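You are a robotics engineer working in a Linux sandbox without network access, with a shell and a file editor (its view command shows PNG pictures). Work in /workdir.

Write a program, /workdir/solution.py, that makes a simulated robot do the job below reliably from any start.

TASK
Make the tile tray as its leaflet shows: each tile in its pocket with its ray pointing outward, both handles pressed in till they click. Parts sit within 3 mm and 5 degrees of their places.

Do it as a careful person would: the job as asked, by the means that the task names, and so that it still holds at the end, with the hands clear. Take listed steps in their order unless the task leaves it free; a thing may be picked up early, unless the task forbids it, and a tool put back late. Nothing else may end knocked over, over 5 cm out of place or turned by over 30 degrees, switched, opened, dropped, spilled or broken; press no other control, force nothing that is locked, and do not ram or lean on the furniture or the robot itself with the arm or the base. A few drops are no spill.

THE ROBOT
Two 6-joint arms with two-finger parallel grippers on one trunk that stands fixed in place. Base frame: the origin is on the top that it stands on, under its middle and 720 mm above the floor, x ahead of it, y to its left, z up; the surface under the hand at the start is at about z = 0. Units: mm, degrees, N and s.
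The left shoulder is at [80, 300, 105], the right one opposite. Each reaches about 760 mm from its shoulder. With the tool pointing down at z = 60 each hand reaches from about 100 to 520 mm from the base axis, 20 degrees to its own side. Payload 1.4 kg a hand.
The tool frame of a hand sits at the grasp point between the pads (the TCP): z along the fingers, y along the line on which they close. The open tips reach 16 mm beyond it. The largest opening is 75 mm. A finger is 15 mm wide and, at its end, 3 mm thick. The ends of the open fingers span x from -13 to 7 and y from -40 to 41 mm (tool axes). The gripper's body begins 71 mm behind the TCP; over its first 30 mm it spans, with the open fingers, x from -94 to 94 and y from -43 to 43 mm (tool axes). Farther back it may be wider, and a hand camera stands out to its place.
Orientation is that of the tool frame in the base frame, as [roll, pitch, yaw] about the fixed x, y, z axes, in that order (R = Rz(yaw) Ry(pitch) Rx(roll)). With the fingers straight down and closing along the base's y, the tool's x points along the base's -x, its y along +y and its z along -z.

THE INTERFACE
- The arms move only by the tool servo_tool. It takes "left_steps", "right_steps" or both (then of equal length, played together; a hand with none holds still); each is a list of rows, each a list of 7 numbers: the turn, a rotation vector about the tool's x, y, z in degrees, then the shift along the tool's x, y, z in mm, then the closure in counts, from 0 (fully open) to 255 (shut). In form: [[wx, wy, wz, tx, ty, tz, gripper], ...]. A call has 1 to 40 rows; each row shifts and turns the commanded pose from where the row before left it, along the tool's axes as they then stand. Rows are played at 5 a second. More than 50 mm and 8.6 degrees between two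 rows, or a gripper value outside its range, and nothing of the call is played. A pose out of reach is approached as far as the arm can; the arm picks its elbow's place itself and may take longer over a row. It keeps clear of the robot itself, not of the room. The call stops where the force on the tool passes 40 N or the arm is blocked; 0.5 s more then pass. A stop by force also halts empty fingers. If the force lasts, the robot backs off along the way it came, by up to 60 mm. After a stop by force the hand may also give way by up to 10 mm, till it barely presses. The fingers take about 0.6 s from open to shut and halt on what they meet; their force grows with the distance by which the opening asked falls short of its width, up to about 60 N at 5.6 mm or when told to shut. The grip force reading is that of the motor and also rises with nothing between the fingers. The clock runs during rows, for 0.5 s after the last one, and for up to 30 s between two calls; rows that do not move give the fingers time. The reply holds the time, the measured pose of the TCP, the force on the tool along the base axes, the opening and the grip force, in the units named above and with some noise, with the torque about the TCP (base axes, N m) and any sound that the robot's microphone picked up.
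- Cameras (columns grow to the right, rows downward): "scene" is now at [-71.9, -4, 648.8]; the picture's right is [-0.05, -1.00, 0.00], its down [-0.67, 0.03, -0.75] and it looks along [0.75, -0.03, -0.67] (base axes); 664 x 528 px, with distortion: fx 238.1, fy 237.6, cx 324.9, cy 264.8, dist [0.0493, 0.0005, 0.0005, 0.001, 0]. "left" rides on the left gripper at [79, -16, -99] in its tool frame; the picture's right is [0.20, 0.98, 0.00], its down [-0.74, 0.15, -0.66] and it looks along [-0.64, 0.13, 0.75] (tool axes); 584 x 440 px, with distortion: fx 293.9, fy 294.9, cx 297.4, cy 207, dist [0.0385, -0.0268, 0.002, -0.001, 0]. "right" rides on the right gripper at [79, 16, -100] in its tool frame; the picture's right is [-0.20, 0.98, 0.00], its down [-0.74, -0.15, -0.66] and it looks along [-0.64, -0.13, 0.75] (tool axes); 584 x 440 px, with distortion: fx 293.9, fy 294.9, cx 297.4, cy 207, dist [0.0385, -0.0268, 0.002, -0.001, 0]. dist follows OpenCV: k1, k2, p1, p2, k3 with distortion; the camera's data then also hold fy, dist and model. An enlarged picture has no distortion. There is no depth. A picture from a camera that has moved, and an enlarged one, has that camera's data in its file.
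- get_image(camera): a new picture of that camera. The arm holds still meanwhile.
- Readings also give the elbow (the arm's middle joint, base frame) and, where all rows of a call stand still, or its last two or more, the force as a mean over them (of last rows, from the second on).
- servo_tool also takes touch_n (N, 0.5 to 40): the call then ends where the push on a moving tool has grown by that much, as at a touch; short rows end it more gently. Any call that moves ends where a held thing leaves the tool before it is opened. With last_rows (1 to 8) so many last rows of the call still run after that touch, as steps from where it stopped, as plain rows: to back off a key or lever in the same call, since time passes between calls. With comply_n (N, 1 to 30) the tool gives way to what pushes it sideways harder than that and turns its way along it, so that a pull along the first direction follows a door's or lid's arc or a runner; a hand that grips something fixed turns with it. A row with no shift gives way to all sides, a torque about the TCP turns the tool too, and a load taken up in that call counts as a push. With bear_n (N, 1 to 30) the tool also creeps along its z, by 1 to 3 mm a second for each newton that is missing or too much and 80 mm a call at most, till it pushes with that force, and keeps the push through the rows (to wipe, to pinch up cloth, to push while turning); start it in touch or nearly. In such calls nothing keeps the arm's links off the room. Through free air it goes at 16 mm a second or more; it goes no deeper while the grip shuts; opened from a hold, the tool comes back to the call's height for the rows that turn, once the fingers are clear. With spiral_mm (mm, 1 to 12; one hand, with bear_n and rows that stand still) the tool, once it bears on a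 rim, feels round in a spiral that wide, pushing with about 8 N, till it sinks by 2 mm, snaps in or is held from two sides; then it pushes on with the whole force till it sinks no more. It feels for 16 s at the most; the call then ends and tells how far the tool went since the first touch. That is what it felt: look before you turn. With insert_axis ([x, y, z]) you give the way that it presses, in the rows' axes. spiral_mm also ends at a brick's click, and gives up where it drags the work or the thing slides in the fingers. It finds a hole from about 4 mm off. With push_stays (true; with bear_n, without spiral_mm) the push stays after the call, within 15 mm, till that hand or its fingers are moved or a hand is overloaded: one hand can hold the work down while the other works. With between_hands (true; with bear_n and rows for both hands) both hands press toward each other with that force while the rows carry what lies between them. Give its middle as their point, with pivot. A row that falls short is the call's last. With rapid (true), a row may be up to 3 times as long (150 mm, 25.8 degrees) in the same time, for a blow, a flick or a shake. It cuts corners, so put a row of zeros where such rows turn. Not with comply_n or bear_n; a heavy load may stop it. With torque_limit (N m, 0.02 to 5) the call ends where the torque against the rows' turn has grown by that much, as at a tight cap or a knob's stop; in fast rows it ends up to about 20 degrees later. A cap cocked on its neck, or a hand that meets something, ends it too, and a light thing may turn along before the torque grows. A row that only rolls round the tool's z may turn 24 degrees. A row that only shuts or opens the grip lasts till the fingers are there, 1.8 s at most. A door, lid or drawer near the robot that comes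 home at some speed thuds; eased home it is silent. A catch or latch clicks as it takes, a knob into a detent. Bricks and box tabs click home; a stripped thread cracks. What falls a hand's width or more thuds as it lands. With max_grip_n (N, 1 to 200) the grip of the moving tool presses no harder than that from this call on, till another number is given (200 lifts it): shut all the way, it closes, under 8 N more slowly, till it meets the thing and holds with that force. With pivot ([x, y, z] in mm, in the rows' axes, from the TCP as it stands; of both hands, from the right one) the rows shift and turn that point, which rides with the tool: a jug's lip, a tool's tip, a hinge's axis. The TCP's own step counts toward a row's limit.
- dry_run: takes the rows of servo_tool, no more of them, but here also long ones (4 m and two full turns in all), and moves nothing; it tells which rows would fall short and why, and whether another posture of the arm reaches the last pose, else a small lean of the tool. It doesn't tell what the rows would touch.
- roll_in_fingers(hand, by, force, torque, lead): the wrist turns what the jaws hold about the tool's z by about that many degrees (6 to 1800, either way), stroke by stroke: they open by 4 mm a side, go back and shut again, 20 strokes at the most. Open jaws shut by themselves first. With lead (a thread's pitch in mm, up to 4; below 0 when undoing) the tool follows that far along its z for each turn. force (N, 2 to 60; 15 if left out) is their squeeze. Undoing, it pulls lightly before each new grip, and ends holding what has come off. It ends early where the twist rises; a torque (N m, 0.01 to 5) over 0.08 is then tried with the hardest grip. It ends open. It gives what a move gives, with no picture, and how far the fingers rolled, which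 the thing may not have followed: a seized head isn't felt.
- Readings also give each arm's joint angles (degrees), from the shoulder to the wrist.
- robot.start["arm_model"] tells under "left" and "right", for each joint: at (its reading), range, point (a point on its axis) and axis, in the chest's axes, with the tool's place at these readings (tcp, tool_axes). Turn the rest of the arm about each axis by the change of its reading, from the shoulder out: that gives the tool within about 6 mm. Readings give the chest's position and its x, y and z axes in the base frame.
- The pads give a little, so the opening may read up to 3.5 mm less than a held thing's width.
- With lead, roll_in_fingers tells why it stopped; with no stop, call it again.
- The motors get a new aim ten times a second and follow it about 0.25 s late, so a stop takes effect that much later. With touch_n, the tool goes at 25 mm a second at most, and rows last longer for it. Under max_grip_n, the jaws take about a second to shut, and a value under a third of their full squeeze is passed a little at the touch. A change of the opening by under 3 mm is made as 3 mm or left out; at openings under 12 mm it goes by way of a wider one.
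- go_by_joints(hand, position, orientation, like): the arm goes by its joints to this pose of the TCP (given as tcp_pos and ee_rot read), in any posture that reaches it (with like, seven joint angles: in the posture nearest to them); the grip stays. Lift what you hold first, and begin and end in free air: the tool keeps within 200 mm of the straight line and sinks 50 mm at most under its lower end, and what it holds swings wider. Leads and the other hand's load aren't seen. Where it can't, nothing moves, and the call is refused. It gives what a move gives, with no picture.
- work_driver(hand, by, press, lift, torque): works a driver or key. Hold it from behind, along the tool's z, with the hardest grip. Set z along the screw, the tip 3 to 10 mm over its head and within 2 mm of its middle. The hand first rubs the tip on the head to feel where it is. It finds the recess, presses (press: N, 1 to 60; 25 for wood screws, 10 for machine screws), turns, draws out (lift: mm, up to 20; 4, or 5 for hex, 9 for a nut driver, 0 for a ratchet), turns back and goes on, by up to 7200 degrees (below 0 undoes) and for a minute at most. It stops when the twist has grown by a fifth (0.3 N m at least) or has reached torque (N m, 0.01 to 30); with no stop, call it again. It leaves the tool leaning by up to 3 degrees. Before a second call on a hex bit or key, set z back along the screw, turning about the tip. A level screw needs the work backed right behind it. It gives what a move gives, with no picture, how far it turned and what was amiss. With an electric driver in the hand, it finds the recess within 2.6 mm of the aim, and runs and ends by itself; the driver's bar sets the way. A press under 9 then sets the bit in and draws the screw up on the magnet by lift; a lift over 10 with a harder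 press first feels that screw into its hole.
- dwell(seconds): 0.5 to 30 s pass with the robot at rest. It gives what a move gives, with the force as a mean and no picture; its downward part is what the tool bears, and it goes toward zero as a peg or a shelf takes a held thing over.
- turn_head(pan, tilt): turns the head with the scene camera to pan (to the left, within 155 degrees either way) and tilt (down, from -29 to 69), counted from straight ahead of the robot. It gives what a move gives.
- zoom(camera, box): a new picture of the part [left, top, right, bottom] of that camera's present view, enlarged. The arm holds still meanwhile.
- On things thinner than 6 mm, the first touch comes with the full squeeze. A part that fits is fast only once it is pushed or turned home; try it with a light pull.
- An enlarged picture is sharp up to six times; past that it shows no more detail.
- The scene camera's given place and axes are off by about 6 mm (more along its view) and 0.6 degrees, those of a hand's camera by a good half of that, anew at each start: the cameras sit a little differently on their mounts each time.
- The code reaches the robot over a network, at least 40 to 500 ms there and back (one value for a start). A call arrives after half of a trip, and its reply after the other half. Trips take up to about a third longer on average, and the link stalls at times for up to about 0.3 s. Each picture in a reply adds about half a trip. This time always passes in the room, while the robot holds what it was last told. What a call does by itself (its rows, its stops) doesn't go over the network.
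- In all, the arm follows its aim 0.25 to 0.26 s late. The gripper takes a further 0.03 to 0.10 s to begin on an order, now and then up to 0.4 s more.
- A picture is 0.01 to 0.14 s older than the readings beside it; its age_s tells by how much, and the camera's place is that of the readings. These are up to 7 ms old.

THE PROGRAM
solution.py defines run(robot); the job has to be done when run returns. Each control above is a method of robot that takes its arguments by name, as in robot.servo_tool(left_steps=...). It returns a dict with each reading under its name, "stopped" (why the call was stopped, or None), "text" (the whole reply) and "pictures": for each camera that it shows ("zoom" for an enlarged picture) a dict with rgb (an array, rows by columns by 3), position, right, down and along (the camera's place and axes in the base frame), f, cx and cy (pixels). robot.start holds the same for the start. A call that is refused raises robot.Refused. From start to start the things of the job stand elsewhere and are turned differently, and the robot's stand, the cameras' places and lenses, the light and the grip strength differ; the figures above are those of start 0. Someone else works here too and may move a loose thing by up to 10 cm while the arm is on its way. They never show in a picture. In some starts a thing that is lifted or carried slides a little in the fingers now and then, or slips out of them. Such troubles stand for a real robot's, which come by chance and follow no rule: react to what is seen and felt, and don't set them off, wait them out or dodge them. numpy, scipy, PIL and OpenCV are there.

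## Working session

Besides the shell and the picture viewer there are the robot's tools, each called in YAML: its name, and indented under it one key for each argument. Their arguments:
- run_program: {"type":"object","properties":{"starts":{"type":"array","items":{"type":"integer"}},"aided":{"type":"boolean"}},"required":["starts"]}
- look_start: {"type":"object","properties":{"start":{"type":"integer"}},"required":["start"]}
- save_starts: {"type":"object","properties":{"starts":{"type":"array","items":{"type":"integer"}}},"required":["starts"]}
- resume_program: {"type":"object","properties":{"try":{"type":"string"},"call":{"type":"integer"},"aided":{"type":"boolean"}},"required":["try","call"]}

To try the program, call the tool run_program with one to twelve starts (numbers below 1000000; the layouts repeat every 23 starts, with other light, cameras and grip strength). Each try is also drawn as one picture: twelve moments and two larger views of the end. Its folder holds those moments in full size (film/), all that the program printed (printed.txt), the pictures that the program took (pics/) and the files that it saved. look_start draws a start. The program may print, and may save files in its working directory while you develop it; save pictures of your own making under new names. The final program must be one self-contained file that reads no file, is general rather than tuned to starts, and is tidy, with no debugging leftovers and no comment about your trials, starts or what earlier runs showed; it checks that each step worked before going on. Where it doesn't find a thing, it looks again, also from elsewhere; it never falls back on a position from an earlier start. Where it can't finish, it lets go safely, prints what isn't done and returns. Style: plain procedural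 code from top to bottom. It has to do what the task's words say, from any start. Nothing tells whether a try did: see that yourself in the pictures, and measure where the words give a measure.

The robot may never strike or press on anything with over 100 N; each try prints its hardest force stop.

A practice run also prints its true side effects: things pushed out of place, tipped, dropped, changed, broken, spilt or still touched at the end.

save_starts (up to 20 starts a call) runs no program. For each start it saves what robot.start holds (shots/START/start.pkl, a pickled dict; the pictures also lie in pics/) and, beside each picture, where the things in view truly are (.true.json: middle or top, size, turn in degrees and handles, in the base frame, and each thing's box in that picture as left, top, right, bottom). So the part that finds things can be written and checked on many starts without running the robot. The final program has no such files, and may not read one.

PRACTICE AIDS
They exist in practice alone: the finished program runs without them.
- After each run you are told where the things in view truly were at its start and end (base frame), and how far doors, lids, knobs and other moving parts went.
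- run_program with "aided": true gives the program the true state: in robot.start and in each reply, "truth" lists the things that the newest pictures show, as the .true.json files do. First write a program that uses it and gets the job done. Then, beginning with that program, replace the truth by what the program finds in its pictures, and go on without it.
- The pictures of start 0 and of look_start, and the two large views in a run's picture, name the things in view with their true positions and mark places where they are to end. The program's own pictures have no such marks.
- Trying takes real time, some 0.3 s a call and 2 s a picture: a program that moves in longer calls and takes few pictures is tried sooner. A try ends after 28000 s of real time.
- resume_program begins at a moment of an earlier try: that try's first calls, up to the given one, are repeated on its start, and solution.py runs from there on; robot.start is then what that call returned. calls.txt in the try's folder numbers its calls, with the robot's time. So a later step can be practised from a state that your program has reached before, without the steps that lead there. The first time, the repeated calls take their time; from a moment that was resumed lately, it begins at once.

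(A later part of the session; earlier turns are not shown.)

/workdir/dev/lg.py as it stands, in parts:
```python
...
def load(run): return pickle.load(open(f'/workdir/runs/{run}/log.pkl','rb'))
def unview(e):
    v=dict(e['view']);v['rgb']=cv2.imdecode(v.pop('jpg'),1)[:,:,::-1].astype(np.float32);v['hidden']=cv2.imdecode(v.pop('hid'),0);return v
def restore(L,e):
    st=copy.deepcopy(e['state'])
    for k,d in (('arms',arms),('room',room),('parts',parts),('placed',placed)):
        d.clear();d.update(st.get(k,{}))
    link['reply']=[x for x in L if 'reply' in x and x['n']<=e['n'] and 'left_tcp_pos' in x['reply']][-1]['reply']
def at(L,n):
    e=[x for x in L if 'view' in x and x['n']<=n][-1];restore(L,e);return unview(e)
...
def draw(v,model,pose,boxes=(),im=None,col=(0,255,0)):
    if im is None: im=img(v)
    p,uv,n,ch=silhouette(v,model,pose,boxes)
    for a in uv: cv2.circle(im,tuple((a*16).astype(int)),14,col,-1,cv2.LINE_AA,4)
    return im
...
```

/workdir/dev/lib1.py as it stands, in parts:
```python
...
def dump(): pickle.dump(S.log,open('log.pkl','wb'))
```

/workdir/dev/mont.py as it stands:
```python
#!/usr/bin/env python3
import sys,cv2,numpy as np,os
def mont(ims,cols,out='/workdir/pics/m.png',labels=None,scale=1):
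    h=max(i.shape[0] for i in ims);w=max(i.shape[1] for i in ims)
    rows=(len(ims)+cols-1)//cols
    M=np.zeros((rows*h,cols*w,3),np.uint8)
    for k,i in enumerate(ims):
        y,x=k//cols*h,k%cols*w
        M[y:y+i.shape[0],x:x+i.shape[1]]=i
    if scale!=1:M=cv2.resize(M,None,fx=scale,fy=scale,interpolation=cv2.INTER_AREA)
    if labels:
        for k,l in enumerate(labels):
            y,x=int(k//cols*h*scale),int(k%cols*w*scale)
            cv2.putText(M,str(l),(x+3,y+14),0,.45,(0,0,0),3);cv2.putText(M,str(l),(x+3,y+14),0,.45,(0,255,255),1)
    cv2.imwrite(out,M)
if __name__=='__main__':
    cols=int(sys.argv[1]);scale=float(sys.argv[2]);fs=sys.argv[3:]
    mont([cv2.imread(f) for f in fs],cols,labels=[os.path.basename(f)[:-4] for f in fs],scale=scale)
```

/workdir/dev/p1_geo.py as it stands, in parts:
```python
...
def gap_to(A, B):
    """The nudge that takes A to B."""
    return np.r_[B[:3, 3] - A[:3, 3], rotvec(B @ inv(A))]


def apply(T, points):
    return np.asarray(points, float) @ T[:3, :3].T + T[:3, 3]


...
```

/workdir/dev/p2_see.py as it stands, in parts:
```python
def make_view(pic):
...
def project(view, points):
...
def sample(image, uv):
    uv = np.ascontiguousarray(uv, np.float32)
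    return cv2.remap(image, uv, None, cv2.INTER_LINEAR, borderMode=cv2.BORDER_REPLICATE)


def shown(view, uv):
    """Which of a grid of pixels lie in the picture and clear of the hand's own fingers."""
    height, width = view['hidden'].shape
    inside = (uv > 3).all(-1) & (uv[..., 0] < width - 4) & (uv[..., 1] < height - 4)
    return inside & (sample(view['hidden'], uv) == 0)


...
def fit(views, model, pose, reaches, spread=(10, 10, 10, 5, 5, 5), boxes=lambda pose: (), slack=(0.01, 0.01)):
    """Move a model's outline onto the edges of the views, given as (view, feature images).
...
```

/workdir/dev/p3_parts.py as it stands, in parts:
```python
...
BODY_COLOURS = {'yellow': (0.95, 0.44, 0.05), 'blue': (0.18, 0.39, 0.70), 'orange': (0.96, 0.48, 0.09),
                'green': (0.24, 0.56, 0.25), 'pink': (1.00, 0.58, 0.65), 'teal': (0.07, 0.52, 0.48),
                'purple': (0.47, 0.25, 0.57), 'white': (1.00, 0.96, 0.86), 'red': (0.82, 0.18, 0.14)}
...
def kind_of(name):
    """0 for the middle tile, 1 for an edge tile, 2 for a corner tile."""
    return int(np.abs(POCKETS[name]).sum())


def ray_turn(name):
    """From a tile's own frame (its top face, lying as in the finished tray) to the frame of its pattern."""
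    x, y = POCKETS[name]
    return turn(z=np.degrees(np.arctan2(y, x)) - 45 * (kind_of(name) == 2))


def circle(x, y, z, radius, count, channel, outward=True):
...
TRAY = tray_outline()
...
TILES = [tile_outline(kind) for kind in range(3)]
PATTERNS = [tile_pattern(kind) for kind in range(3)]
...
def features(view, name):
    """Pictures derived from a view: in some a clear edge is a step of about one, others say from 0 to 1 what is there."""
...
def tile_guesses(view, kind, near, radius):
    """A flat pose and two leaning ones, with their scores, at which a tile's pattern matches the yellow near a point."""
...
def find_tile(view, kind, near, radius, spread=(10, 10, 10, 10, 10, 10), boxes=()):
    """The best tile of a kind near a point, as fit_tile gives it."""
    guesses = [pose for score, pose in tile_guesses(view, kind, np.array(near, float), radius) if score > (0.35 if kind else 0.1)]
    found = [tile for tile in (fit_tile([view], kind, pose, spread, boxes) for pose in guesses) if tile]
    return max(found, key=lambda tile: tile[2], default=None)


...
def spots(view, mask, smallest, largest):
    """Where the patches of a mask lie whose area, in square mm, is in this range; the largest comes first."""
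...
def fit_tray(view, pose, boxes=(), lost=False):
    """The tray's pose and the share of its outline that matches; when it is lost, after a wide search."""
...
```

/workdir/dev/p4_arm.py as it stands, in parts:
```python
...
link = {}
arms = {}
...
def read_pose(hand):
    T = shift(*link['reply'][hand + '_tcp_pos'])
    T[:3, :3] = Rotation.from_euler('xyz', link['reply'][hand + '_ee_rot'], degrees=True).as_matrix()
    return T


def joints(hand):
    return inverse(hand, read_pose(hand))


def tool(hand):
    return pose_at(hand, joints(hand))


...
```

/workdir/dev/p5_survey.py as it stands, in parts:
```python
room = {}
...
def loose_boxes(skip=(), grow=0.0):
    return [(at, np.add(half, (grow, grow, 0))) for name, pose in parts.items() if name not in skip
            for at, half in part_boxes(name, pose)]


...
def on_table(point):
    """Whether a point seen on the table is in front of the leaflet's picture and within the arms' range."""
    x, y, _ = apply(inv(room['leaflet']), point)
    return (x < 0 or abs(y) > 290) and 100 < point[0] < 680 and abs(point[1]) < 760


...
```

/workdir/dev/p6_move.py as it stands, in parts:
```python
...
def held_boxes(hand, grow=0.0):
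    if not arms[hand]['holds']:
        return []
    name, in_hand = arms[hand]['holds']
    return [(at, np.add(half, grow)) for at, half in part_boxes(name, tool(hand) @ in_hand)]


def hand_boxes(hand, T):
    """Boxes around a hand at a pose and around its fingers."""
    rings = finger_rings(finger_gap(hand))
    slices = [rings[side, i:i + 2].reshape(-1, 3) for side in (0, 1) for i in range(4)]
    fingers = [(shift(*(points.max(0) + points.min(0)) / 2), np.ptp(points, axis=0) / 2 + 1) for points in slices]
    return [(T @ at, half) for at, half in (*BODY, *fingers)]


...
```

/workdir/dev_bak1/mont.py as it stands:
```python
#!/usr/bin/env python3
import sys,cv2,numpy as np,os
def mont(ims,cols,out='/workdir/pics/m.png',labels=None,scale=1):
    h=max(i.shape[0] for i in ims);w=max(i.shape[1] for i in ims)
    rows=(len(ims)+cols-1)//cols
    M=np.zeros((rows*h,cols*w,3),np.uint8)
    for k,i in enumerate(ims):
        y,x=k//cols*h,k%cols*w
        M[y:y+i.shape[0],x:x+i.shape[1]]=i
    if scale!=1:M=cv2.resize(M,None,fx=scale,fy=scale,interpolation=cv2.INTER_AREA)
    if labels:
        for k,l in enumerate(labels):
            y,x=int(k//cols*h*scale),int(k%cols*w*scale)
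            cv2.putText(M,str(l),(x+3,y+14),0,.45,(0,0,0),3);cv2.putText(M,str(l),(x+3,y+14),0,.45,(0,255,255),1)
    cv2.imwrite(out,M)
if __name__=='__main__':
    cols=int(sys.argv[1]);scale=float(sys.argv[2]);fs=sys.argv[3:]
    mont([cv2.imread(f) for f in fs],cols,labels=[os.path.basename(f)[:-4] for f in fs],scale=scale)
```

View /workdir/runs/018_start4/film.png

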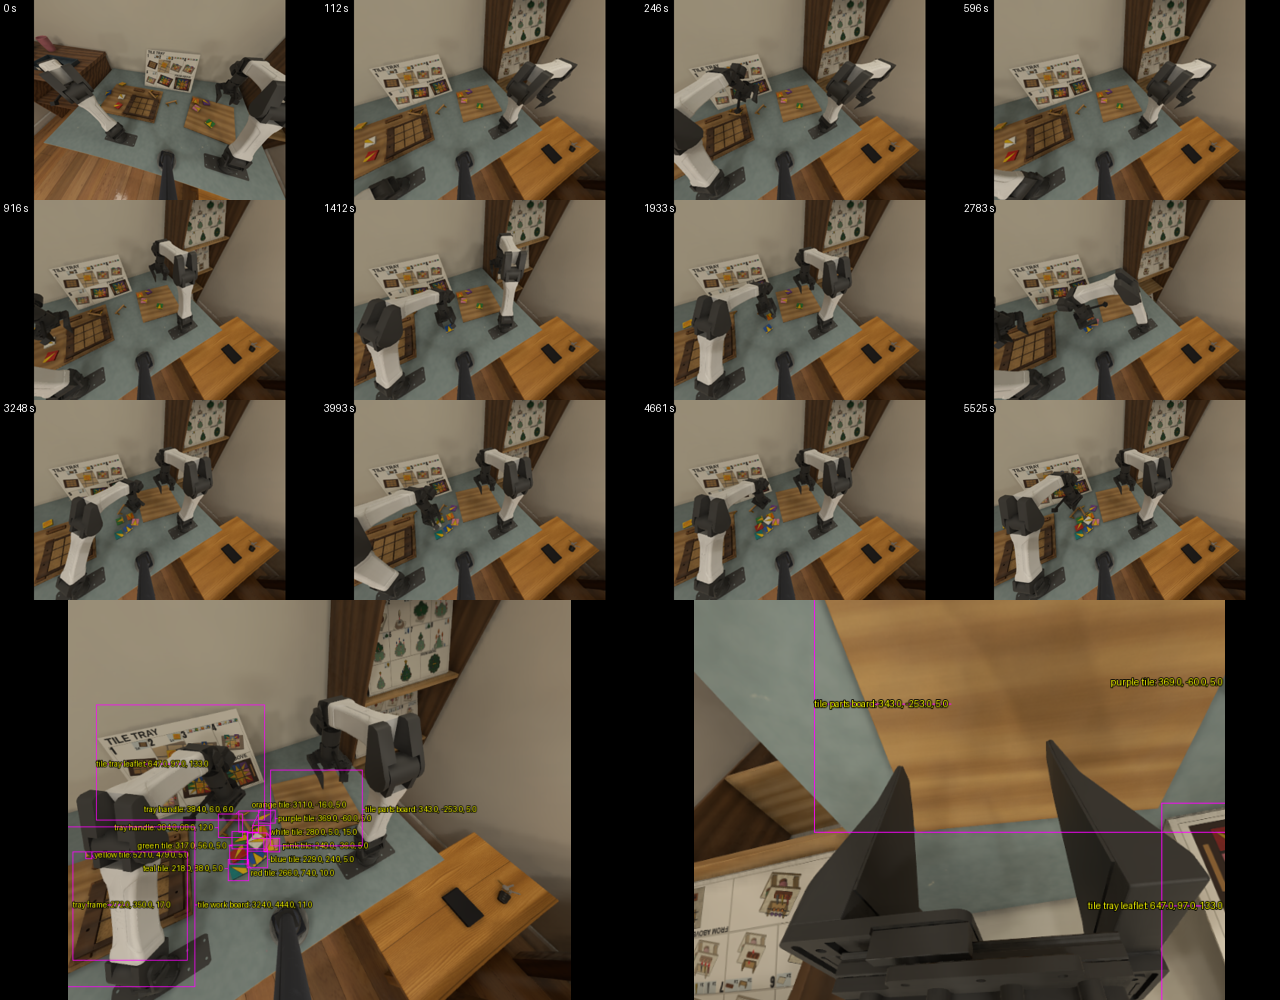

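```bash
cd /workdir
cat > /tmp/a.py <<'E'
import sys; sys.path.insert(0,'/workdir/dev')
exec(open('/workdir/dev/lg.py').read())
L=load('018_start1')
for x in L:
    if 'reply' in x and 498<=x['n']<=535 and 'left_tcp_pos' in x['reply']:
        r=x['reply'];print(x['n'],r['left_tcp_pos'],r['left_joint angles'],r['left_wrist_force'],r['left_torque'])
print(L[0]['reply']['text'][-900:])
E
python3 /tmp/a.py; grep -v "^ *$" runs/018_start5/printed.txt | awk -F'[][ ]' '$2>=519 && $2<=615' | cut -c1-200
```

```text
498 [366.8, 100.1, 49.7] [38.8, 31.1, 0.0, 82.5, 69.4, 90.9, -50.8] [1.2, 0.5, -0.2] [-0.02, 0.02, -0.02]
499 [364.9, 99.9, 49.3] [39.0, 30.9, 0.0, 82.9, 69.4, 90.9, -50.8] [0.3, 1.6, 0.0] [-0.03, 0.04, 0.03]
500 [366.4, 101.1, 50.0] [38.8, 30.8, 0.0, 83.0, 69.2, 91.0, -51.0] [0.5, 1.4, 0.2] [-0.03, 0.0, -0.01]
501 [365.5, 100.9, 48.7] [38.9, 30.9, 0.0, 83.2, 69.1, 90.8, -51.0] [0.3, -0.6, 0.9] [0.01, 0.02, 0.0]
504 [364.4, 99.8, 49.0] [39.1, 30.8, 0.0, 83.2, 69.1, 90.9, -50.5] [0.0, 0.0, -0.5] [0.01, 0.02, 0.03]
505 [363.7, 100.2, 49.9] [39.2, 30.7, 0.0, 83.2, 69.3, 90.9, -50.6] [0.1, -0.4, 0.5] [-0.03, 0.03, 0.04]
508 [363.3, 100.2, 46.7] [39.3, 31.8, 0.0, 82.4, 70.2, 91.0, -51.2] [-0.3, 0.2, 0.1] [-0.03, 0.03, 0.03]
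509 [366.5, 99.5, 51.2] [39.0, 31.6, 0.0, 81.5, 70.5, 91.0, -51.3] [1.1, 0.2, 0.2] [0.0, 0.04, -0.01]
510 [364.2, 100.1, 51.3] [39.2, 31.6, 0.0, 81.7, 70.9, 91.1, -51.2] [0.6, -0.9, -0.5] [-0.04, 0.04, 0.0]
511 [366.3, 100.1, 51.5] [39.0, 32.0, 0.0, 80.9, 71.3, 91.0, -51.2] [0.2, 0.4, -0.5] [0.0, 0.05, -0.02]
512 [366.6, 99.7, 50.5] [39.0, 31.9, 0.0, 81.3, 70.7, 91.0, -51.2] [1.1, -0.2, 0.0] [0.0, 0.02, -0.02]
513 [364.3, 100.4, 49.7] [39.2, 31.7, 0.0, 82.0, 70.6, 91.1, -51.4] [1.2, -0.1, 1.7] [-0.02, 0.02, 0.02]
514 [365.0, 99.5, 52.1] [39.2, 31.4, 0.0, 81.7, 70.7, 91.0, -51.0] [0.4, 0.3, -0.5] [0.05, 0.04, -0.01]
515 [366.2, 99.8, 50.0] [39.0, 32.0, 0.0, 81.3, 70.9, 91.0, -51.5] [-0.2, 0.0, 1.4] [-0.02, 0.02, 0.02]
518 [366.4, 96.4, 47.8] [39.0, 33.6, 0.0, 79.3, 72.5, 89.8, -53.3] [0.4, 0.2, -0.2] [0.0, -0.02, 0.04]
519 [366.7, 95.3, 46.9] [39.1, 34.2, 0.0, 78.7, 72.8, 89.8, -53.0] [1.4, -0.7, 1.9] [-0.05, -0.01, 0.04]
520 [366.0, 96.8, 46.9] [39.1, 33.8, 0.0, 79.3, 72.7, 90.0, -53.4] [0.4, -0.6, 2.1] [-0.03, -0.02, 0.02]
521 [365.6, 96.6, 46.8] [39.0, 33.7, 0.0, 79.4, 72.6, 89.8, -53.2] [1.2, -0.5, 2.7] [-0.1, -0.03, 0.0]
522 [366.0, 95.8, 46.7] [39.1, 33.9, 0.0, 79.1, 72.7, 89.8, -53.2] [-0.7, 1.0, 1.7] [-0.05, 0.01, 0.03]
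525 [362.5, 100.0, 46.4] [39.0, 31.5, 0.0, 82.8, 69.9, 90.2, -51.4] [0.7, -1.1, -0.3] [-0.02, -0.02, 0.07]
526 [364.2, 98.5, 47.7] [39.0, 32.2, 0.0, 81.5, 70.7, 90.2, -51.4] [2.0, -0.4, 0.2] [0.0, -0.02, 0.03]
527 [364.6, 100.5, 48.6] [38.8, 31.8, 0.0, 81.9, 70.5, 90.3, -51.4] [-0.1, -0.4, 0.1] [0.02, 0.03, -0.02]
528 [364.4, 99.8, 49.7] [38.9, 31.4, 0.0, 82.2, 70.3, 90.3, -51.6] [0.6, 0.0, 1.3] [0.02, 0.03, 0.0]
529 [363.8, 100.2, 48.8] [38.9, 31.5, 0.0, 82.3, 70.3, 90.2, -51.5] [0.5, -0.9, -0.2] [0.04, 0.04, 0.05]
530 [364.3, 100.0, 47.3] [38.7, 31.5, 0.0, 82.5, 69.9, 90.0, -51.7] [-0.3, -0.2, 0.3] [0.02, 0.01, 0.01]
531 [364.0, 98.8, 49.7] [39.0, 31.6, 0.0, 81.8, 70.5, 90.3, -51.1] [-0.6, -0.2, 1.0] [-0.01, 0.04, 0.01]
532 [364.6, 98.1, 48.9] [39.1, 32.0, 0.0, 81.5, 70.7, 90.3, -51.2] [-0.2, 0.2, 0.7] [0.0, 0.03, 0.02]
535 [364.1, 99.1, 47.2] [39.0, 31.7, 0.0, 82.3, 70.0, 90.3, -51.5] [-0.2, 0.1, 0.3] [0.01, 0.05, 0.04]
time: 6.7
left_tcp_pos: [-88.3, 605.2, 131.6]
left_ee_rot: [179.4, 0.1, -65.2]
left_wrist_force: [0.6, -2.9, -1.4]
left_torque: [-0.03, 0.04, -0.01]
left_finger_gap: 75.0
left_grasp_force: 0.0
left_joint angles: [-115.5, 25.1, 0.0, 72.3, 82.4, 90.6, -0.7]
left_elbow: [3.1, 419.1, 343.9]
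right_tcp_pos: [397.0, -295.3, 124.5]
right_ee_rot: [179.6, -0.9, 179.8]
right_wrist_force: [-0.3, 0.9, -0.1]
right_torque: [0.03, 0.01, 0.0]
right_finger_gap: 75.0
right_grasp_force: 0.0
right_joint angles: [0.5, 25.5, 0.0, 73.6, 81.9, 89.6, 0.7]
right_elbow: [193.0, -299.0, 343.1]
left joints allow a turn about the tool's z of: [120.0, -120.0]
chest position: [-0.1, -0.0, 105.1]
chest axes: [[1.0, 0.0, 0.0], [0.0, 1.0, 0.0], [0.0, 0.0, 1.0]]
head pan, tilt: [3.7, 46.1]
[519 828s] IN PLACE purple [-0.8  1.1  0.7 -0.2 -0.9  0.6] truth (array([-1. ,  0. , -0.4]), 0.0, 0)
[522 832s]   examine left white [ 1.5 -0.5 -0.3 -1.5  0.2]
[522 832s] plan white [528.6 267.4  17.1] yaw -43 tilt 13 ('left', 'fit', 8.2, 70, array([-12.1,   0. ,  10.9]), 13)
[523 836s] TEXT left hand out of reach, approached as far as the arm can: row 7 (row 7: joint 4 at its end (1 is at the shoulder); short by 3.0 mm and 3.0 degrees)
[525 838s] PICK FAILED white 74.9
[528 841s]   examine left white [ 0.5 -3.4 -0.1 -1.6 -0.1]
[528 841s] plan white [527.6 264.5  16.7] yaw -44 tilt 13 ('left', 'fit', 7.5, 70, array([-4.1,  0. , 10.9]), 13)
[529 845s] TEXT left hand out of reach, approached as far as the arm can: row 8 (row 8: joint 4 at its end (1 is at the shoulder); short by 1.0 mm and 3.0 degrees)
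[531 847s] PICK FAILED white 74.9
[534 850s]   examine left white [ 0.5 -1.4  0.1 -1.5  0.2]
[534 850s] plan white [527.6 266.5  17. ] yaw -43 tilt 13 ('left', 'fit', 8.1, 70, array([-12.1,   0. ,  10.9]), 13)
[535 856s] TEXT left hand out of reach, approached as far as the arm can: row 14 (row 14: joint 4 at its end (1 is at the shoulder); short by 3.0 mm and 3.0 degrees)
[537 858s] PICK FAILED white 74.9
[540 860s]   examine left white [ 0.5 -2.9  0.4 -1.7 -0.2]
[540 860s] plan white [527.6 265.   16.8] yaw -44 tilt 13 ('left', 'fit', 7.5, 70, array([-4.1,  0. , 10.9]), 13)
[543 865s]   examine left white [ 0.9 -2.   0.2 -1.6  0.2]
[553 884s]   grip True 47.2 [-1.5  1.6 -4.9 -0.3 -0.   0.1]
[557 890s]   measure [-1.9 -0.7  0.  -0.   0.1 -0.2] slid [-0.5 -0.1 -0.1 -0.3 -0.2  0.4] off [ 2.6 -1.4 18.1  1.4 -0.1 -0.5] true [ 4.  -1.  17.6]
[567 906s]   measure [-2.4 -0.4 -0.2 -0.2  0.2 -0.3] slid [-0.  -0.  -0.  -0.1 -0.1 -0.1] off [ 3.8 -1.4  7.6  0.4 -1.   0.2] true [5.  0.  6.6]
[575 922s]   line_up False
[575 922s] UNLOAD left white 47.2
[579 930s]   let go; lag [ 3.   0.4  6.6  0.2 -0.7  0.2]
[586 942s]   examine right white [-7.  -2.  -1.2 -0.2  0.1]
[586 942s] plan white [297.  -44.    9.8] yaw 1 tilt 0 ('left', 'fit', 2.0, 70, array([1.5, 0. , 9.5]), 0)
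[590 951s]   examine left white [-5.  -2.5  2.3 -0.5  0.1]
[600 970s]   grip True 47.2 [ 3.3  0.4 -1.6 -0.1  0.9 -0. ]
[604 974s]   measure [-3.   0.3 -0.3  0.1 -0.  -0.1] slid [ 1.6  0.3 -0.7  0.3  0.4  0.1] off [ 6.3 -2.3 22.4 -0.2 -1.   0. ] true [ 7.  -2.  21.6]
[612 990s]   line_up False
[612 990s] UNLOAD left white 47.2
```

```bash
cd /workdir; cat > /tmp/a.py <<'E'
import sys; sys.path.insert(0,'/workdir/dev')
exec(open('/workdir/dev/lg.py').read())
L=load('018_start1')
ims=[]
for n in (503,517):
    v=at(L,n)
    boxes = loose_boxes(grow=2.5) + held_boxes('left', 2.5) + hand_boxes('right', tool('right'))
    seen,share=fit_tray(v,room['tray'],boxes); print(n,share,gap_to(room['tray'],seen))
    if share<.65:
        seen,share=fit_tray(v,room['tray'],boxes,lost=True); print(n,share,gap_to(room['tray'],seen))
    ims.append(draw(v,TRAY,seen,boxes))
mont(ims,2)
L=load('018_start5')
for x in L:
    if 'reply' in x and 523<=x['n']<=560 and 'left_tcp_pos' in x['reply']:
        r=x['reply'];print(x['n'],x['call'],r['left_tcp_pos'],r['left_ee_rot'],r['left_joint angles'], x['kw'].get('position'), x['kw'].get('orientation'))
        if x['n'] in (523,524): print(r['text'][:400])
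for n in (522,528,534,540,543,556,566):
    at(L,n); print(n,'goal',arms['left']['goal'],'joints',joints('left'),'bias',arms['left']['bias'], gap_to(arms['left']['aim'],read_pose('left')))
import pickle,glob
f=glob.glob('/workdir/shots/*/start.pkl')[0]
m=pickle.load(open(f,'rb'))['arm_model']['left']
print([ (j['at'],j['range']) for j in m['joints']] if isinstance(m,dict) and 'joints' in m else m)
E
python3 /tmp/a.py
```

```text
503 0.6388888888888888 [-1.34 -0.65  2.98  0.29 -0.08 -0.41]
503 0.8493150684931506 [-3.59 -1.    1.04 -0.57 -0.57  0.14]
517 0.5909090909090909 [-0.73 -0.61  2.53  0.02 -0.14 -0.29]
517 0.7534246575342466 [-2.23 -1.45  0.9  -0.44  0.15 -0.59]
523 servo_tool [519.4, 283.5, 77.0] [-171.1, 10.5, 143.9] [0.4, 55.5, 0.0, 33.2, 88.1, 76.6, -36.1] None None
time: 836.0
left_tcp_pos: [519.4, 283.5, 77.0]
left_ee_rot: [-171.1, 10.5, 143.9]
left_wrist_force: [-2.8, -0.5, -0.8]
left_torque: [0.07, -0.05, 0.01]
left_finger_gap: 74.9
left_grasp_force: 0.1
left_joint angles: [0.4, 55.5, 0.0, 33.2, 88.1, 76.6, -36.1]
left_elbow: [297.8, 297.7, 255.1]
left hand out of reach, approached as far as the arm can: row 7 (row 7: joint 4 at its end (1 is at the shoul
524 go_by_joints [520.0, 282.7, 76.5] [-171.2, 10.6, 143.8] [0.5, 55.5, 0.0, 33.3, 87.8, 76.7, -36.1] [519.4, 283.5, 77.0] [-171.1, 10.5, 143.9]
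time: 836.8
left_tcp_pos: [520.0, 282.7, 76.5]
left_ee_rot: [-171.2, 10.6, 143.8]
left_wrist_force: [-2.2, -0.9, -0.1]
left_torque: [0.0, 0.01, -0.02]
left_finger_gap: 74.9
left_grasp_force: 0.0
left_joint angles: [0.5, 55.5, 0.0, 33.3, 87.8, 76.7, -36.1]
left_elbow: [297.0, 297.9, 254.9]
right_tcp_pos: [312.9, -319.3, 131.5]
right_ee_rot: [178.3, 2.2, 177.4]
right_wrist_force: [0.5, -0.9, -0.6]
r
525 servo_tool [489.4, 283.7, 103.1] [-170.8, 10.0, 144.0] [0.4, 45.2, 0.0, 45.9, 86.2, 76.7, -36.1] None None
526 servo_tool [505.3, 272.3, 72.3] [-178.2, 19.8, 177.0] [2.9, 30.7, 0.0, 77.4, 52.1, 88.2, -0.1] None None
529 servo_tool [525.2, 275.8, 79.2] [-171.9, 11.7, 143.2] [1.3, 56.0, 0.0, 31.5, 87.7, 76.7, -35.7] None None
530 go_by_joints [525.3, 275.4, 79.3] [-172.0, 11.7, 143.2] [1.4, 56.0, 0.0, 31.5, 87.6, 76.7, -35.6] [525.2, 275.8, 79.2] [-171.9, 11.7, 143.2]
531 servo_tool [496.8, 276.2, 104.5] [-171.7, 11.3, 143.3] [1.4, 45.8, 0.0, 44.4, 85.4, 76.7, -35.7] None None
532 servo_tool [512.4, 268.7, 76.0] [-172.2, 6.3, -143.2] [-0.2, 41.6, 0.0, 58.8, 69.9, 87.5, 36.3] None None
535 servo_tool [515.2, 282.7, 80.0] [-170.2, 10.0, 147.3] [0.2, 54.8, 0.0, 33.8, 88.3, 76.4, -33.0] None None
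536 go_by_joints [515.1, 283.7, 78.8] [-170.2, 9.9, 147.5] [0.1, 54.7, 0.0, 34.3, 88.0, 76.4, -33.0] [515.2, 282.7, 80.0] [-170.2, 10.0, 147.3]
537 servo_tool [485.2, 284.9, 105.8] [-170.0, 9.6, 147.6] [-0.1, 44.3, 0.0, 47.0, 86.0, 76.4, -33.0] None None
538 servo_tool [504.6, 269.7, 70.6] [168.6, 16.1, 135.1] [7.0, 28.7, 0.0, 81.3, 50.3, 89.4, -36.2] None None
541 servo_tool [526.5, 275.0, 77.9] [-172.7, 11.8, 139.5] [1.8, 56.3, 0.0, 31.2, 87.9, 77.0, -38.9] None None
542 servo_tool [524.0, 271.8, 52.4] [-170.5, 10.9, 140.1] [1.8, 56.2, 0.0, 37.6, 83.6, 75.9, -38.7] None None
544 servo_tool [524.6, 275.4, 34.7] [-170.1, 10.8, 141.0] [1.2, 55.8, 0.0, 42.5, 79.4, 75.6, -38.5] None None
545 servo_tool [525.2, 273.9, 35.3] [-170.3, 10.8, 140.5] [1.5, 55.9, 0.0, 42.1, 79.5, 75.7, -38.6] None None
546 servo_tool [524.2, 275.0, 35.2] [-170.1, 10.8, 140.5] [1.3, 55.8, 0.0, 42.4, 79.5, 75.6, -38.8] None None
547 servo_tool [525.5, 273.1, 37.6] [-170.3, 11.0, 140.8] [1.5, 55.8, 0.0, 41.8, 79.7, 75.6, -38.3] None None
548 servo_tool [524.9, 272.7, 35.3] [-170.3, 10.7, 140.5] [1.6, 55.9, 0.0, 42.0, 79.6, 75.8, -38.5] None None
549 servo_tool [524.7, 272.6, 35.6] [-170.0, 10.8, 140.3] [1.5, 56.1, 0.0, 41.6, 80.0, 75.5, -38.9] None None
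550 servo_tool [522.8, 272.9, 32.6] [-169.8, 10.4, 140.6] [1.5, 56.0, 0.0, 42.6, 79.6, 75.6, -38.6] None None
551 servo_tool [524.6, 272.0, 35.4] [-170.1, 10.7, 140.8] [1.6, 56.0, 0.0, 41.8, 79.8, 75.6, -38.2] None None
552 servo_tool [523.7, 271.6, 23.4] [-170.0, 10.6, 140.8] [1.7, 55.5, 0.0, 45.5, 76.7, 75.6, -38.2] None None
553 servo_tool [522.4, 270.6, 23.7] [-169.7, 10.6, 140.7] [1.7, 55.3, 0.0, 46.0, 76.7, 75.3, -38.3] None None
554 servo_tool [523.5, 277.3, 66.2] [-170.4, 11.0, 140.3] [1.0, 57.7, 0.0, 31.6, 88.2, 75.6, -39.3] None None
555 servo_tool [254.2, 196.5, 51.9] [-179.5, 18.9, 179.7] [29.2, -17.0, 0.0, 135.2, 44.8, 98.5, 27.5] None None
558 servo_tool [254.5, 197.3, 41.1] [-178.3, 19.1, -179.4] [28.3, -17.0, 0.0, 137.9, 41.4, 97.6, 27.5] None None
559 servo_tool [255.0, 197.8, 41.2] [-178.2, 19.4, -179.1] [28.2, -17.3, 0.0, 138.2, 41.2, 97.7, 27.6] None None
560 servo_tool [259.4, 195.7, 42.8] [-177.9, 20.5, -179.3] [28.3, -17.2, 0.0, 137.9, 40.3, 97.9, 27.4] None None
522 goal [-3.42 43.31 50.89 75.96 -1.8   0.03] joints [-3.64 43.5  50.07 76.23 -1.63 -0.16] bias [ 0.07  0.2  -0.02 -0.39  0.17  0.23] [-1.42 -3.38  3.74 -0.27 -0.2  -0.95]
528 goal [-2.93 30.7  77.23 52.24 -1.81  0.02] joints [-2.88 30.67 77.41 52.13 -1.84 -0.11] bias [ 0.02 -0.27 -0.19  0.1  -0.02 -0.  ] [-0.3   1.03 -4.41 -0.11  0.64 -0.15]
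534 goal [ 0.21 41.85 58.25 70.08 -2.41 36.56] joints [ 0.27 41.57 58.8  69.94 -2.54 36.32] bias [ 0.04 -0.31 -0.18  0.17  0.03  0.04] [-0.83 -2.51 -4.52 -0.28  0.63 -0.64]
540 goal [ -6.9   28.54  81.33  50.33  -0.49 -36.36] joints [ -7.    28.72  81.29  50.35  -0.63 -36.17] bias [-0.04 -0.23 -0.4   0.27  0.05 -0.17] [-0.66  0.25 -5.52 -0.42  0.76  0.52]
543 goal [ -1.34  57.98  33.    86.58 -14.51 -38.89] joints [ -1.75  56.19  37.6   83.57 -14.18 -38.73] bias [ 0.58  1.2  -1.2   1.2  -1.02 -0.34] [ 0.57 -0.34 -3.06  1.38 -1.12 -0.32]
556 goal [-28.29 -18.1  134.67  45.88   7.65  27.25] joints [-29.27 -16.98 135.28  44.79   8.58  27.61] bias [ 0.97  0.53 -1.2   1.2  -1.2  -0.68] [ 1.58 -0.36 -4.35  0.84 -1.74 -0.08]
566 goal [-28.3  -17.3  137.95  41.86   7.24  27.55] joints [-28.46 -17.08 138.04  41.04   7.83  27.53] bias [ 0.93  0.14 -1.2   1.2  -1.2  -0.36] [ 2.99 -0.55 -2.18  0.53 -1.74  0.18]
{'at': [0.48, 24.62, 0.0, 74.04, 81.36, 89.5, 0.5], 'range': [[-148.0, 173.0], [-88.0, 118.0], [0.0, 0.0], [2.0, 175.0], [-88.0, 88.0], [2.0, 178.0], [-118.0, 118.0]], 'point': [[60.0, 300.0, -40.9], [80.0, 299.8, 0.0], [80.0, 299.8, 0.0], [190.0, 298.9, 240.0], [441.2, 296.8, 262.5], [480.7, 296.4, 188.5], [441.1, 296.5, 153.2]], 'axis': [[0.0, 0.0, -1.0], [0.0084, 1.0, 0.0], [0.0, 0.0, 0.0], [0.0084, 1.0, 0.0], [0.0084, 1.0, 0.0], [1.0, -0.0084, -0.0004], [0.0005, 0.0087, 1.0]], 'slides': [False, False, False, False, False, False, False], 'tcp': [397.1, 295.3, 22.2], 'tool_axes': [[-1.0, -0.0002, 0.0005], [-0.0002, 1.0, -0.0087], [-0.0005, -0.0087, -1.0]]}
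```

View /workdir/pics/m.png

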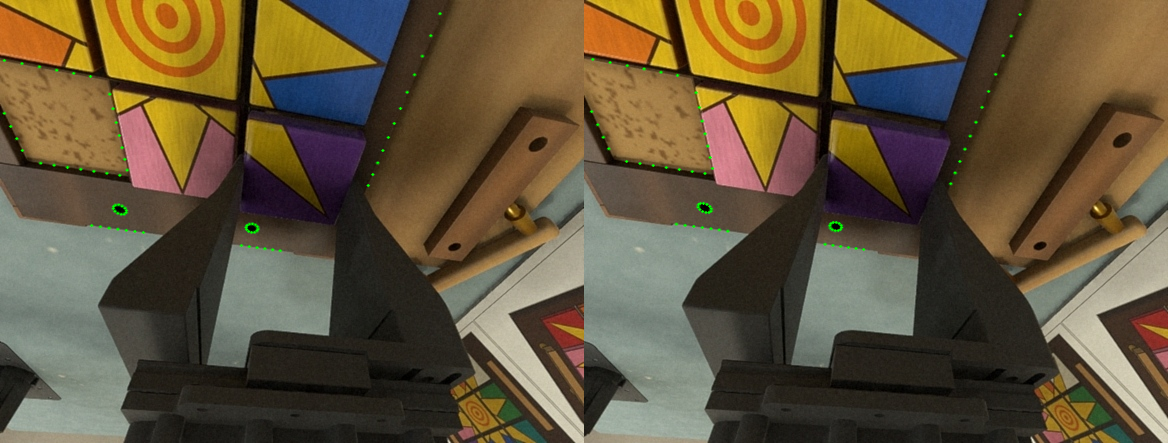

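```bash
cd /workdir; cat > dev/t_in.py <<'E'
import sys,re; sys.path.insert(0,'/workdir/dev')
exec(open('/workdir/dev/lg.py').read())
def marks(run,pat):
    out=[]
    for l in open(f'/workdir/runs/{run}/printed.txt'):
        m=re.match(r'\[(\d+) \d+s\]\s+'+pat,l)
        if m: out.append((int(m.group(1)),)+m.groups()[1:])
    return out
E
cat > /tmp/a.py <<'E'
exec(open('/workdir/dev/t_in.py').read())
ims=[];labs=[]
for run,n in (('018_start5',254),('018_start1',229),('018_start1',346),('018_start2',119),('018_start3',52),('018_start3',349)):
    L=load(run);v=at(L,n);name,ih=arms['left']['holds']
    v['pose']=inv(tool('left'))@v['pose']
    kind=kind_of(name)
    pairs=[(v,[features(v,'tint'),features(v,'yellow')])]
    pose,share=fit(pairs,TILES[kind],ih@ray_turn(name),(4,3,2,1.5,1,.7,.5),(4,1,4,.7,6,1),lambda _:(),(.03,.3))
    y, x = np.nonzero(abs(cv2.blur(PATTERNS[kind], (3, 3))) > 0.95)
    points = apply(pose, np.c_[x - 32, y - 32, 0 * x]);uv = project(v, points)[None];seen = shown(v, uv)[0]
    rgb, ray = sample(v['rgb'], uv)[0][seen], PATTERNS[kind][y, x][seen] > 0
    yellowness = (rgb[:, :2].min(1) - rgb[:, 2]) / (rgb.max(1) + 4)
    body = np.median(rgb[~ray], 0) / (np.median(rgb[ray, 0]) + 1)
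    print(run,n,name,share,gap_to(ih@ray_turn(name),pose),np.corrcoef(yellowness, ray)[0, 1],np.median(yellowness[ray]),body,[(round(norm(body / np.clip(norm(body) / norm(c), 0.7, 1.5) - c),2),k) for k,c in BODY_COLOURS.items() if kind_of(k)==kind])
    ims.append(draw(v,TILES[kind],pose));labs.append(f'{run} {n}')
mont(ims,3,labels=labs,scale=.8)
E
python3 /tmp/a.py
```

```text
018_start5 254 pink 0.8220338983050848 [ 0.43 -0.43 -0.77  0.08 -1.37 -0.26] 0.9954754501510192 0.73051417 [0.53 0.31 0.33] [(np.float64(0.54), 'blue'), (np.float64(0.44), 'orange'), (np.float64(0.38), 'green'), (np.float64(0.32), 'pink')]
018_start1 229 green 0.8306451612903226 [-0.56 -0.42  0.7  -0.66  1.42 -0.11] 0.9145189496501006 0.41965324 [0.32 0.61 0.3 ] [(np.float64(0.5), 'blue'), (np.float64(0.72), 'orange'), (np.float64(0.05), 'green'), (np.float64(0.66), 'pink')]
018_start1 346 pink 0.8968253968253969 [-0.4  -0.47 -0.2  -0.31 -0.91 -0.26] 0.9943584612144489 0.71762776 [0.52 0.29 0.3 ] [(np.float64(0.57), 'blue'), (np.float64(0.4), 'orange'), (np.float64(0.39), 'green'), (np.float64(0.37), 'pink')]
018_start2 119 yellow 0.5625 [ 1.25 -0.05 -0.35 -0.09 -6.57 -0.2 ] 0.39138347845347166 0.5687283 [0.91 0.47 0.19] [(np.float64(0.15), 'yellow')]
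018_start3 52 yellow 0.676923076923077 [ 1.82  0.23 -2.82 -0.07 -6.67  0.04] 0.3865325087205464 0.5702013 [0.93 0.48 0.18] [(np.float64(0.13), 'yellow')]
018_start3 349 pink 0.8032786885245902 [ 0.14 -0.18 -1.11  0.12 -1.28 -0.14] 0.9955894107104486 0.6868154 [0.58 0.32 0.35] [(np.float64(0.56), 'blue'), (np.float64(0.43), 'orange'), (np.float64(0.39), 'green'), (np.float64(0.26), 'pink')]
```

View /workdir/pics/m.png

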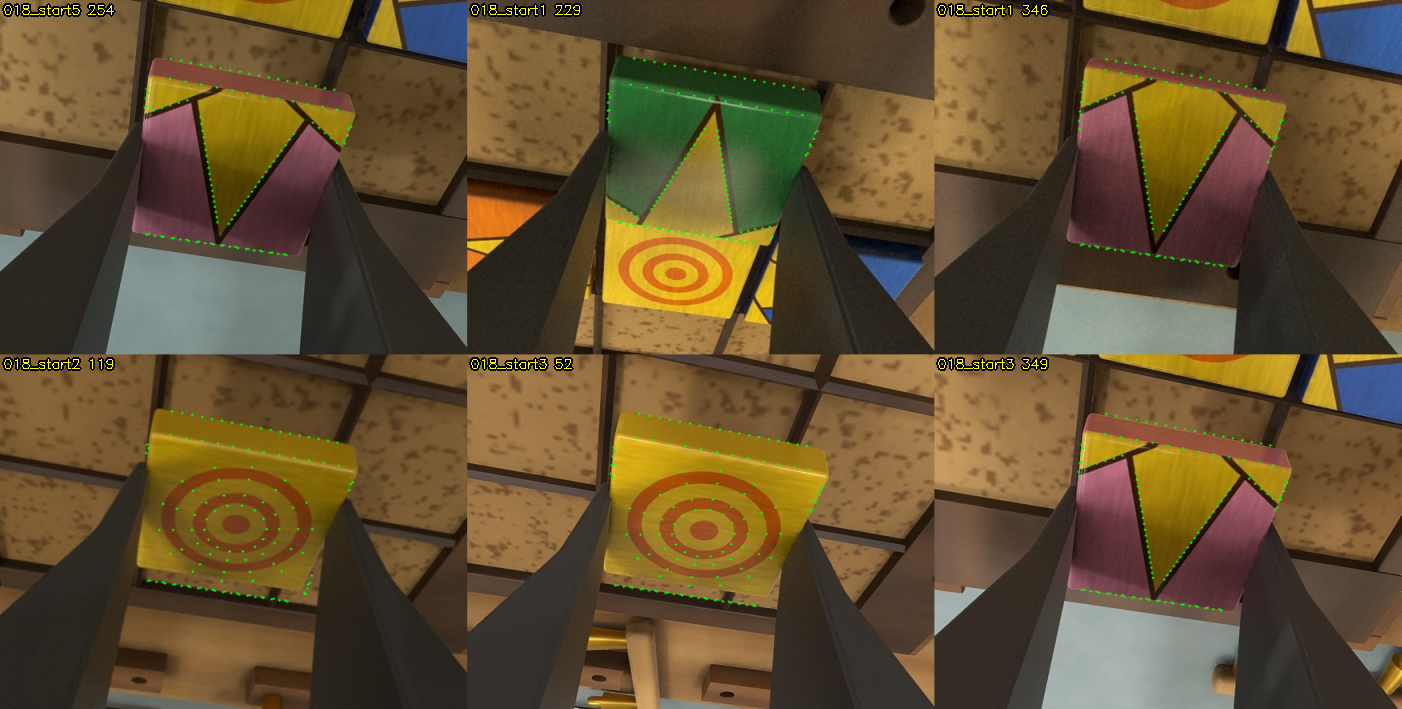

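```bash
cd /workdir; cat > dev/mkset.py <<'E'
# collect tile views (in tray, in hand, loose) from runs into small pickles
exec(open('/workdir/dev/t_in.py').read())
import os
S=pickle.load(open('/workdir/dev/set.pkl','rb')) if os.path.exists('/workdir/dev/set.pkl') else []
for run in sys.argv[1:]:
    L=load(run)
    def ent(n):
        e=[x for x in L if 'view' in x and x['n']<=n][-1]
        return dict(e,reply=[x for x in L if 'reply' in x and x['n']<=e['n'] and 'left_tcp_pos' in x['reply']][-1]['reply'],
                    now=[x for x in L if 'reply' in x and x['n']<=e['n'] and 'truth' in x['reply']][-1]['reply']['truth'])
    for n,ok,name in marks(run,r'(NOT )?IN PLACE (\w+)'): S.append(dict(run=run,n=n,what='placed',name=name,a=ent(n-1),b=ent(n)))
    for n,res in marks(run,r'measure (\S+).* off '):
        if res=='None' and [x for x in L if 'view' in x and x['n']==n-1]==[]: S.append(dict(run=run,n=n,what='held',a=ent(n),b=None))
        else: S.append(dict(run=run,n=n,what='held',a=ent(n-1),b=ent(n)))
    for n,hand,name in marks(run,r'examine (\w+) (yellow|blue|orange|green|pink|teal|purple|white|red)'): S.append(dict(run=run,n=n,what='loose',name=name,hand=hand,a=ent(n)))
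pickle.dump(S,open('/workdir/dev/set.pkl','wb'))
print(len(S))
E
cat >> dev/t_in.py <<'E'
def use_(e):
    st=copy.deepcopy(e['state'])
    for k,d in (('arms',arms),('room',room),('parts',parts),('placed',placed)):
        d.clear();d.update(st.get(k,{}))
    link['reply']=e['reply']
    return unview(e)
def load_set(what): return [s for s in pickle.load(open('/workdir/dev/set.pkl','rb')) if s['what']==what]
E
python3 dev/mkset.py 018_start0 018_start1 018_start2 018_start3 018_start5; nproc; free -g | head -2; df -h /workdir | tail -1; du -sh runs; python3 - <<'E'
import pickle
S=pickle.load(open('/workdir/dev/set.pkl','rb'))
print(S[0]['b']['now'][:2] if isinstance(S[0]['b']['now'],list) else S[0]['b']['now'])
E
```

```text
566
2
               total        used        free      shared  buff/cache   available
Mem:               3           0           3           0           0           3
/dev/vda        252G  4.4G   77G   6% /
2.0G	runs
[{'name': 'teal tile', 'centre': [320.0, 428.0, 15.0], 'size': [48.0, 48.0, 10.0], 'yaw': -151.0, 'tilt': 0, 'foot_top_z': [10.0, 20.0]}, {'name': 'blue tile', 'centre': [395.0, 450.0, 15.0], 'size': [48.0, 48.0, 10.0], 'yaw': 15.0, 'tilt': 0, 'foot_top_z': [10.0, 20.0]}]
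```

```bash
cd /workdir; cat > /tmp/a.py <<'E'
exec(open('/workdir/dev/t_in.py').read())
L=load('018_start4')
L=[x for x in L if x['n']<130]
pickle.dump(L,open('/tmp/s4.pkl','wb'))
ims=[];labs=[]
P=np.array([516,513,18.])
for e in L:
    if 'view' in e and (e['n']<10 or 49<e['n']<66):
        if e['n']>10: restore(L,e)
        else: 
            restore(L,[x for x in L if 'view' in x and x['n']>12][0])
        v=unview(e)
        if e['n']<10: v['pose']=v['pose']@room['head fix']
        uv=project(v,P)
        if shown(v,uv[None,None])[0,0] and apply(inv(v['pose']),P)[2]>0:
            yellow = (features(v, 'is yellow') > 0.5)
            sp=[p for p in spots(v,yellow,60,6000) if norm(p[:2]-P[:2])<50]
            print(e['n'],uv,sp,[on_table(p) for p in sp],apply(inv(room['leaflet']),P))
            for p in sp:
                print([ (round(s,2),T[:3,3]) for s,T in tile_guesses(v,0,p,18)], find_tile(v,0,p,18,(6,6,5,8,8,10)))
            im=img(v);cv2.circle(im,tuple(uv.astype(int)),40,(0,255,0),1);ims.append(im);labs.append(e['n'])
mont(ims[:4],2,labels=labs[:4])
E
python3 /tmp/a.py
```

```text
8 [398.42 142.65] [array([512.59, 495.55,  18.  ])] [np.True_] [-54.88 425.34  18.  ]
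[(0.17, array([523.09, 500.05,  18.  ])), (0.23, array([520.09, 500.05,  18.  ])), (0.18, array([518.59, 495.55,  18.  ]))] None
54 [188.05 118.03] [array([505.31, 498.16,  18.  ])] [np.True_] [-54.88 425.34  18.  ]
[(0.21, array([518.81, 501.16,  18.  ])), (0.19, array([515.81, 501.16,  18.  ])), (0.18, array([514.31, 501.16,  18.  ]))] None
56 [257.19 312.88] [array([502.26, 491.88,  18.  ])] [np.True_] [-54.88 425.34  18.  ]
[(0.12, array([520.26, 494.88,  18.  ])), (0.15, array([509.76, 496.38,  18.  ])), (0.13, array([508.26, 493.38,  18.  ]))] None
```

View /workdir/pics/m.png

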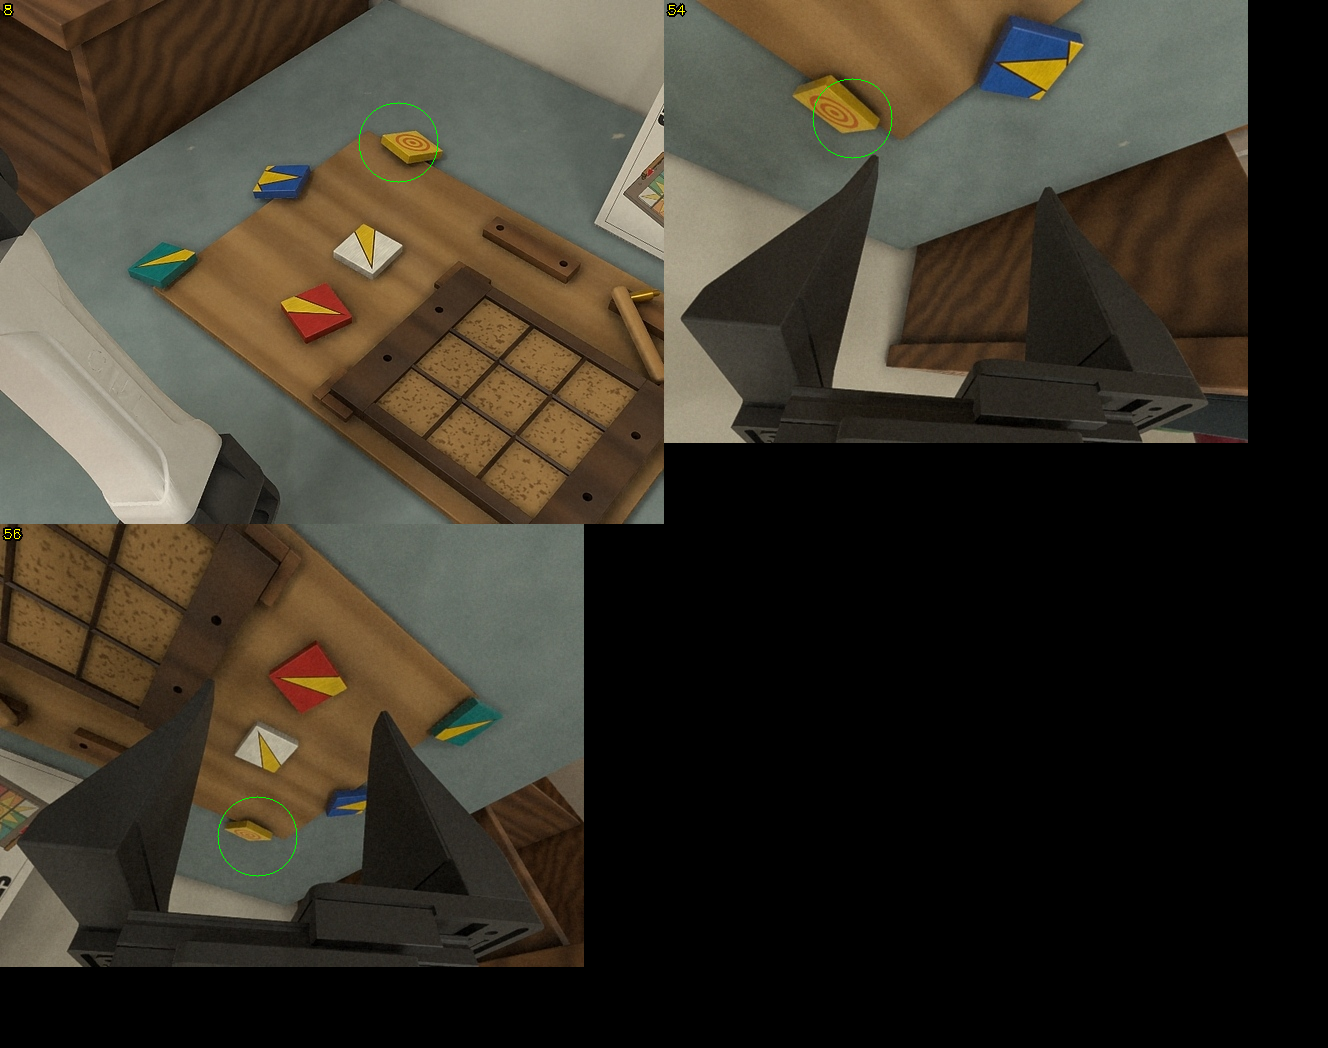

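```bash
cd /workdir; ls shots; ls runs; cat > /tmp/a.py <<'E'
exec(open('/workdir/dev/t_in.py').read())
ims=[];labs=[]
for s in range(12):
    f=f'/workdir/shots/{s}/start.pkl'
    try: st=pickle.load(open(f,'rb'))
    except Exception as e: print(s,e);continue
    v=make_view(st['pictures']['scene'])
    im=img(v)
    for P in ((400,-500,0),(400,-500,200),(500,-400,0),(300,-600,0)):
        uv=project(v,np.array(P,float));cv2.circle(im,tuple(uv.astype(int)),3,(0,255,0),-1)
    ims.append(im[20:380,300:664]);labs.append(s)
mont(ims,4,labels=labs)
E
python3 /tmp/a.py
```

```text
0
1
10
11
2
3
4
5
6
7
8
9
002_start0
003_start0
004_start0
005_start0
005_start4
005_start6
005_start7
006_start0
006_start1
006_start2
006_start4
006_start7
006_start8
007_start1
008_start1
008_start2
009_start3
009_start5
010_start3
011_start3
011_start5
012_start0
012_start4
013_start0
013_start3
014_start26
014_start3
014_start50
015_start1
015_start3
016_start0
016_start1
016_start3
016_start4
017_start0
017_start1
017_start3
017_start4
018_start0
018_start1
018_start2
018_start3
018_start4
018_start5
```

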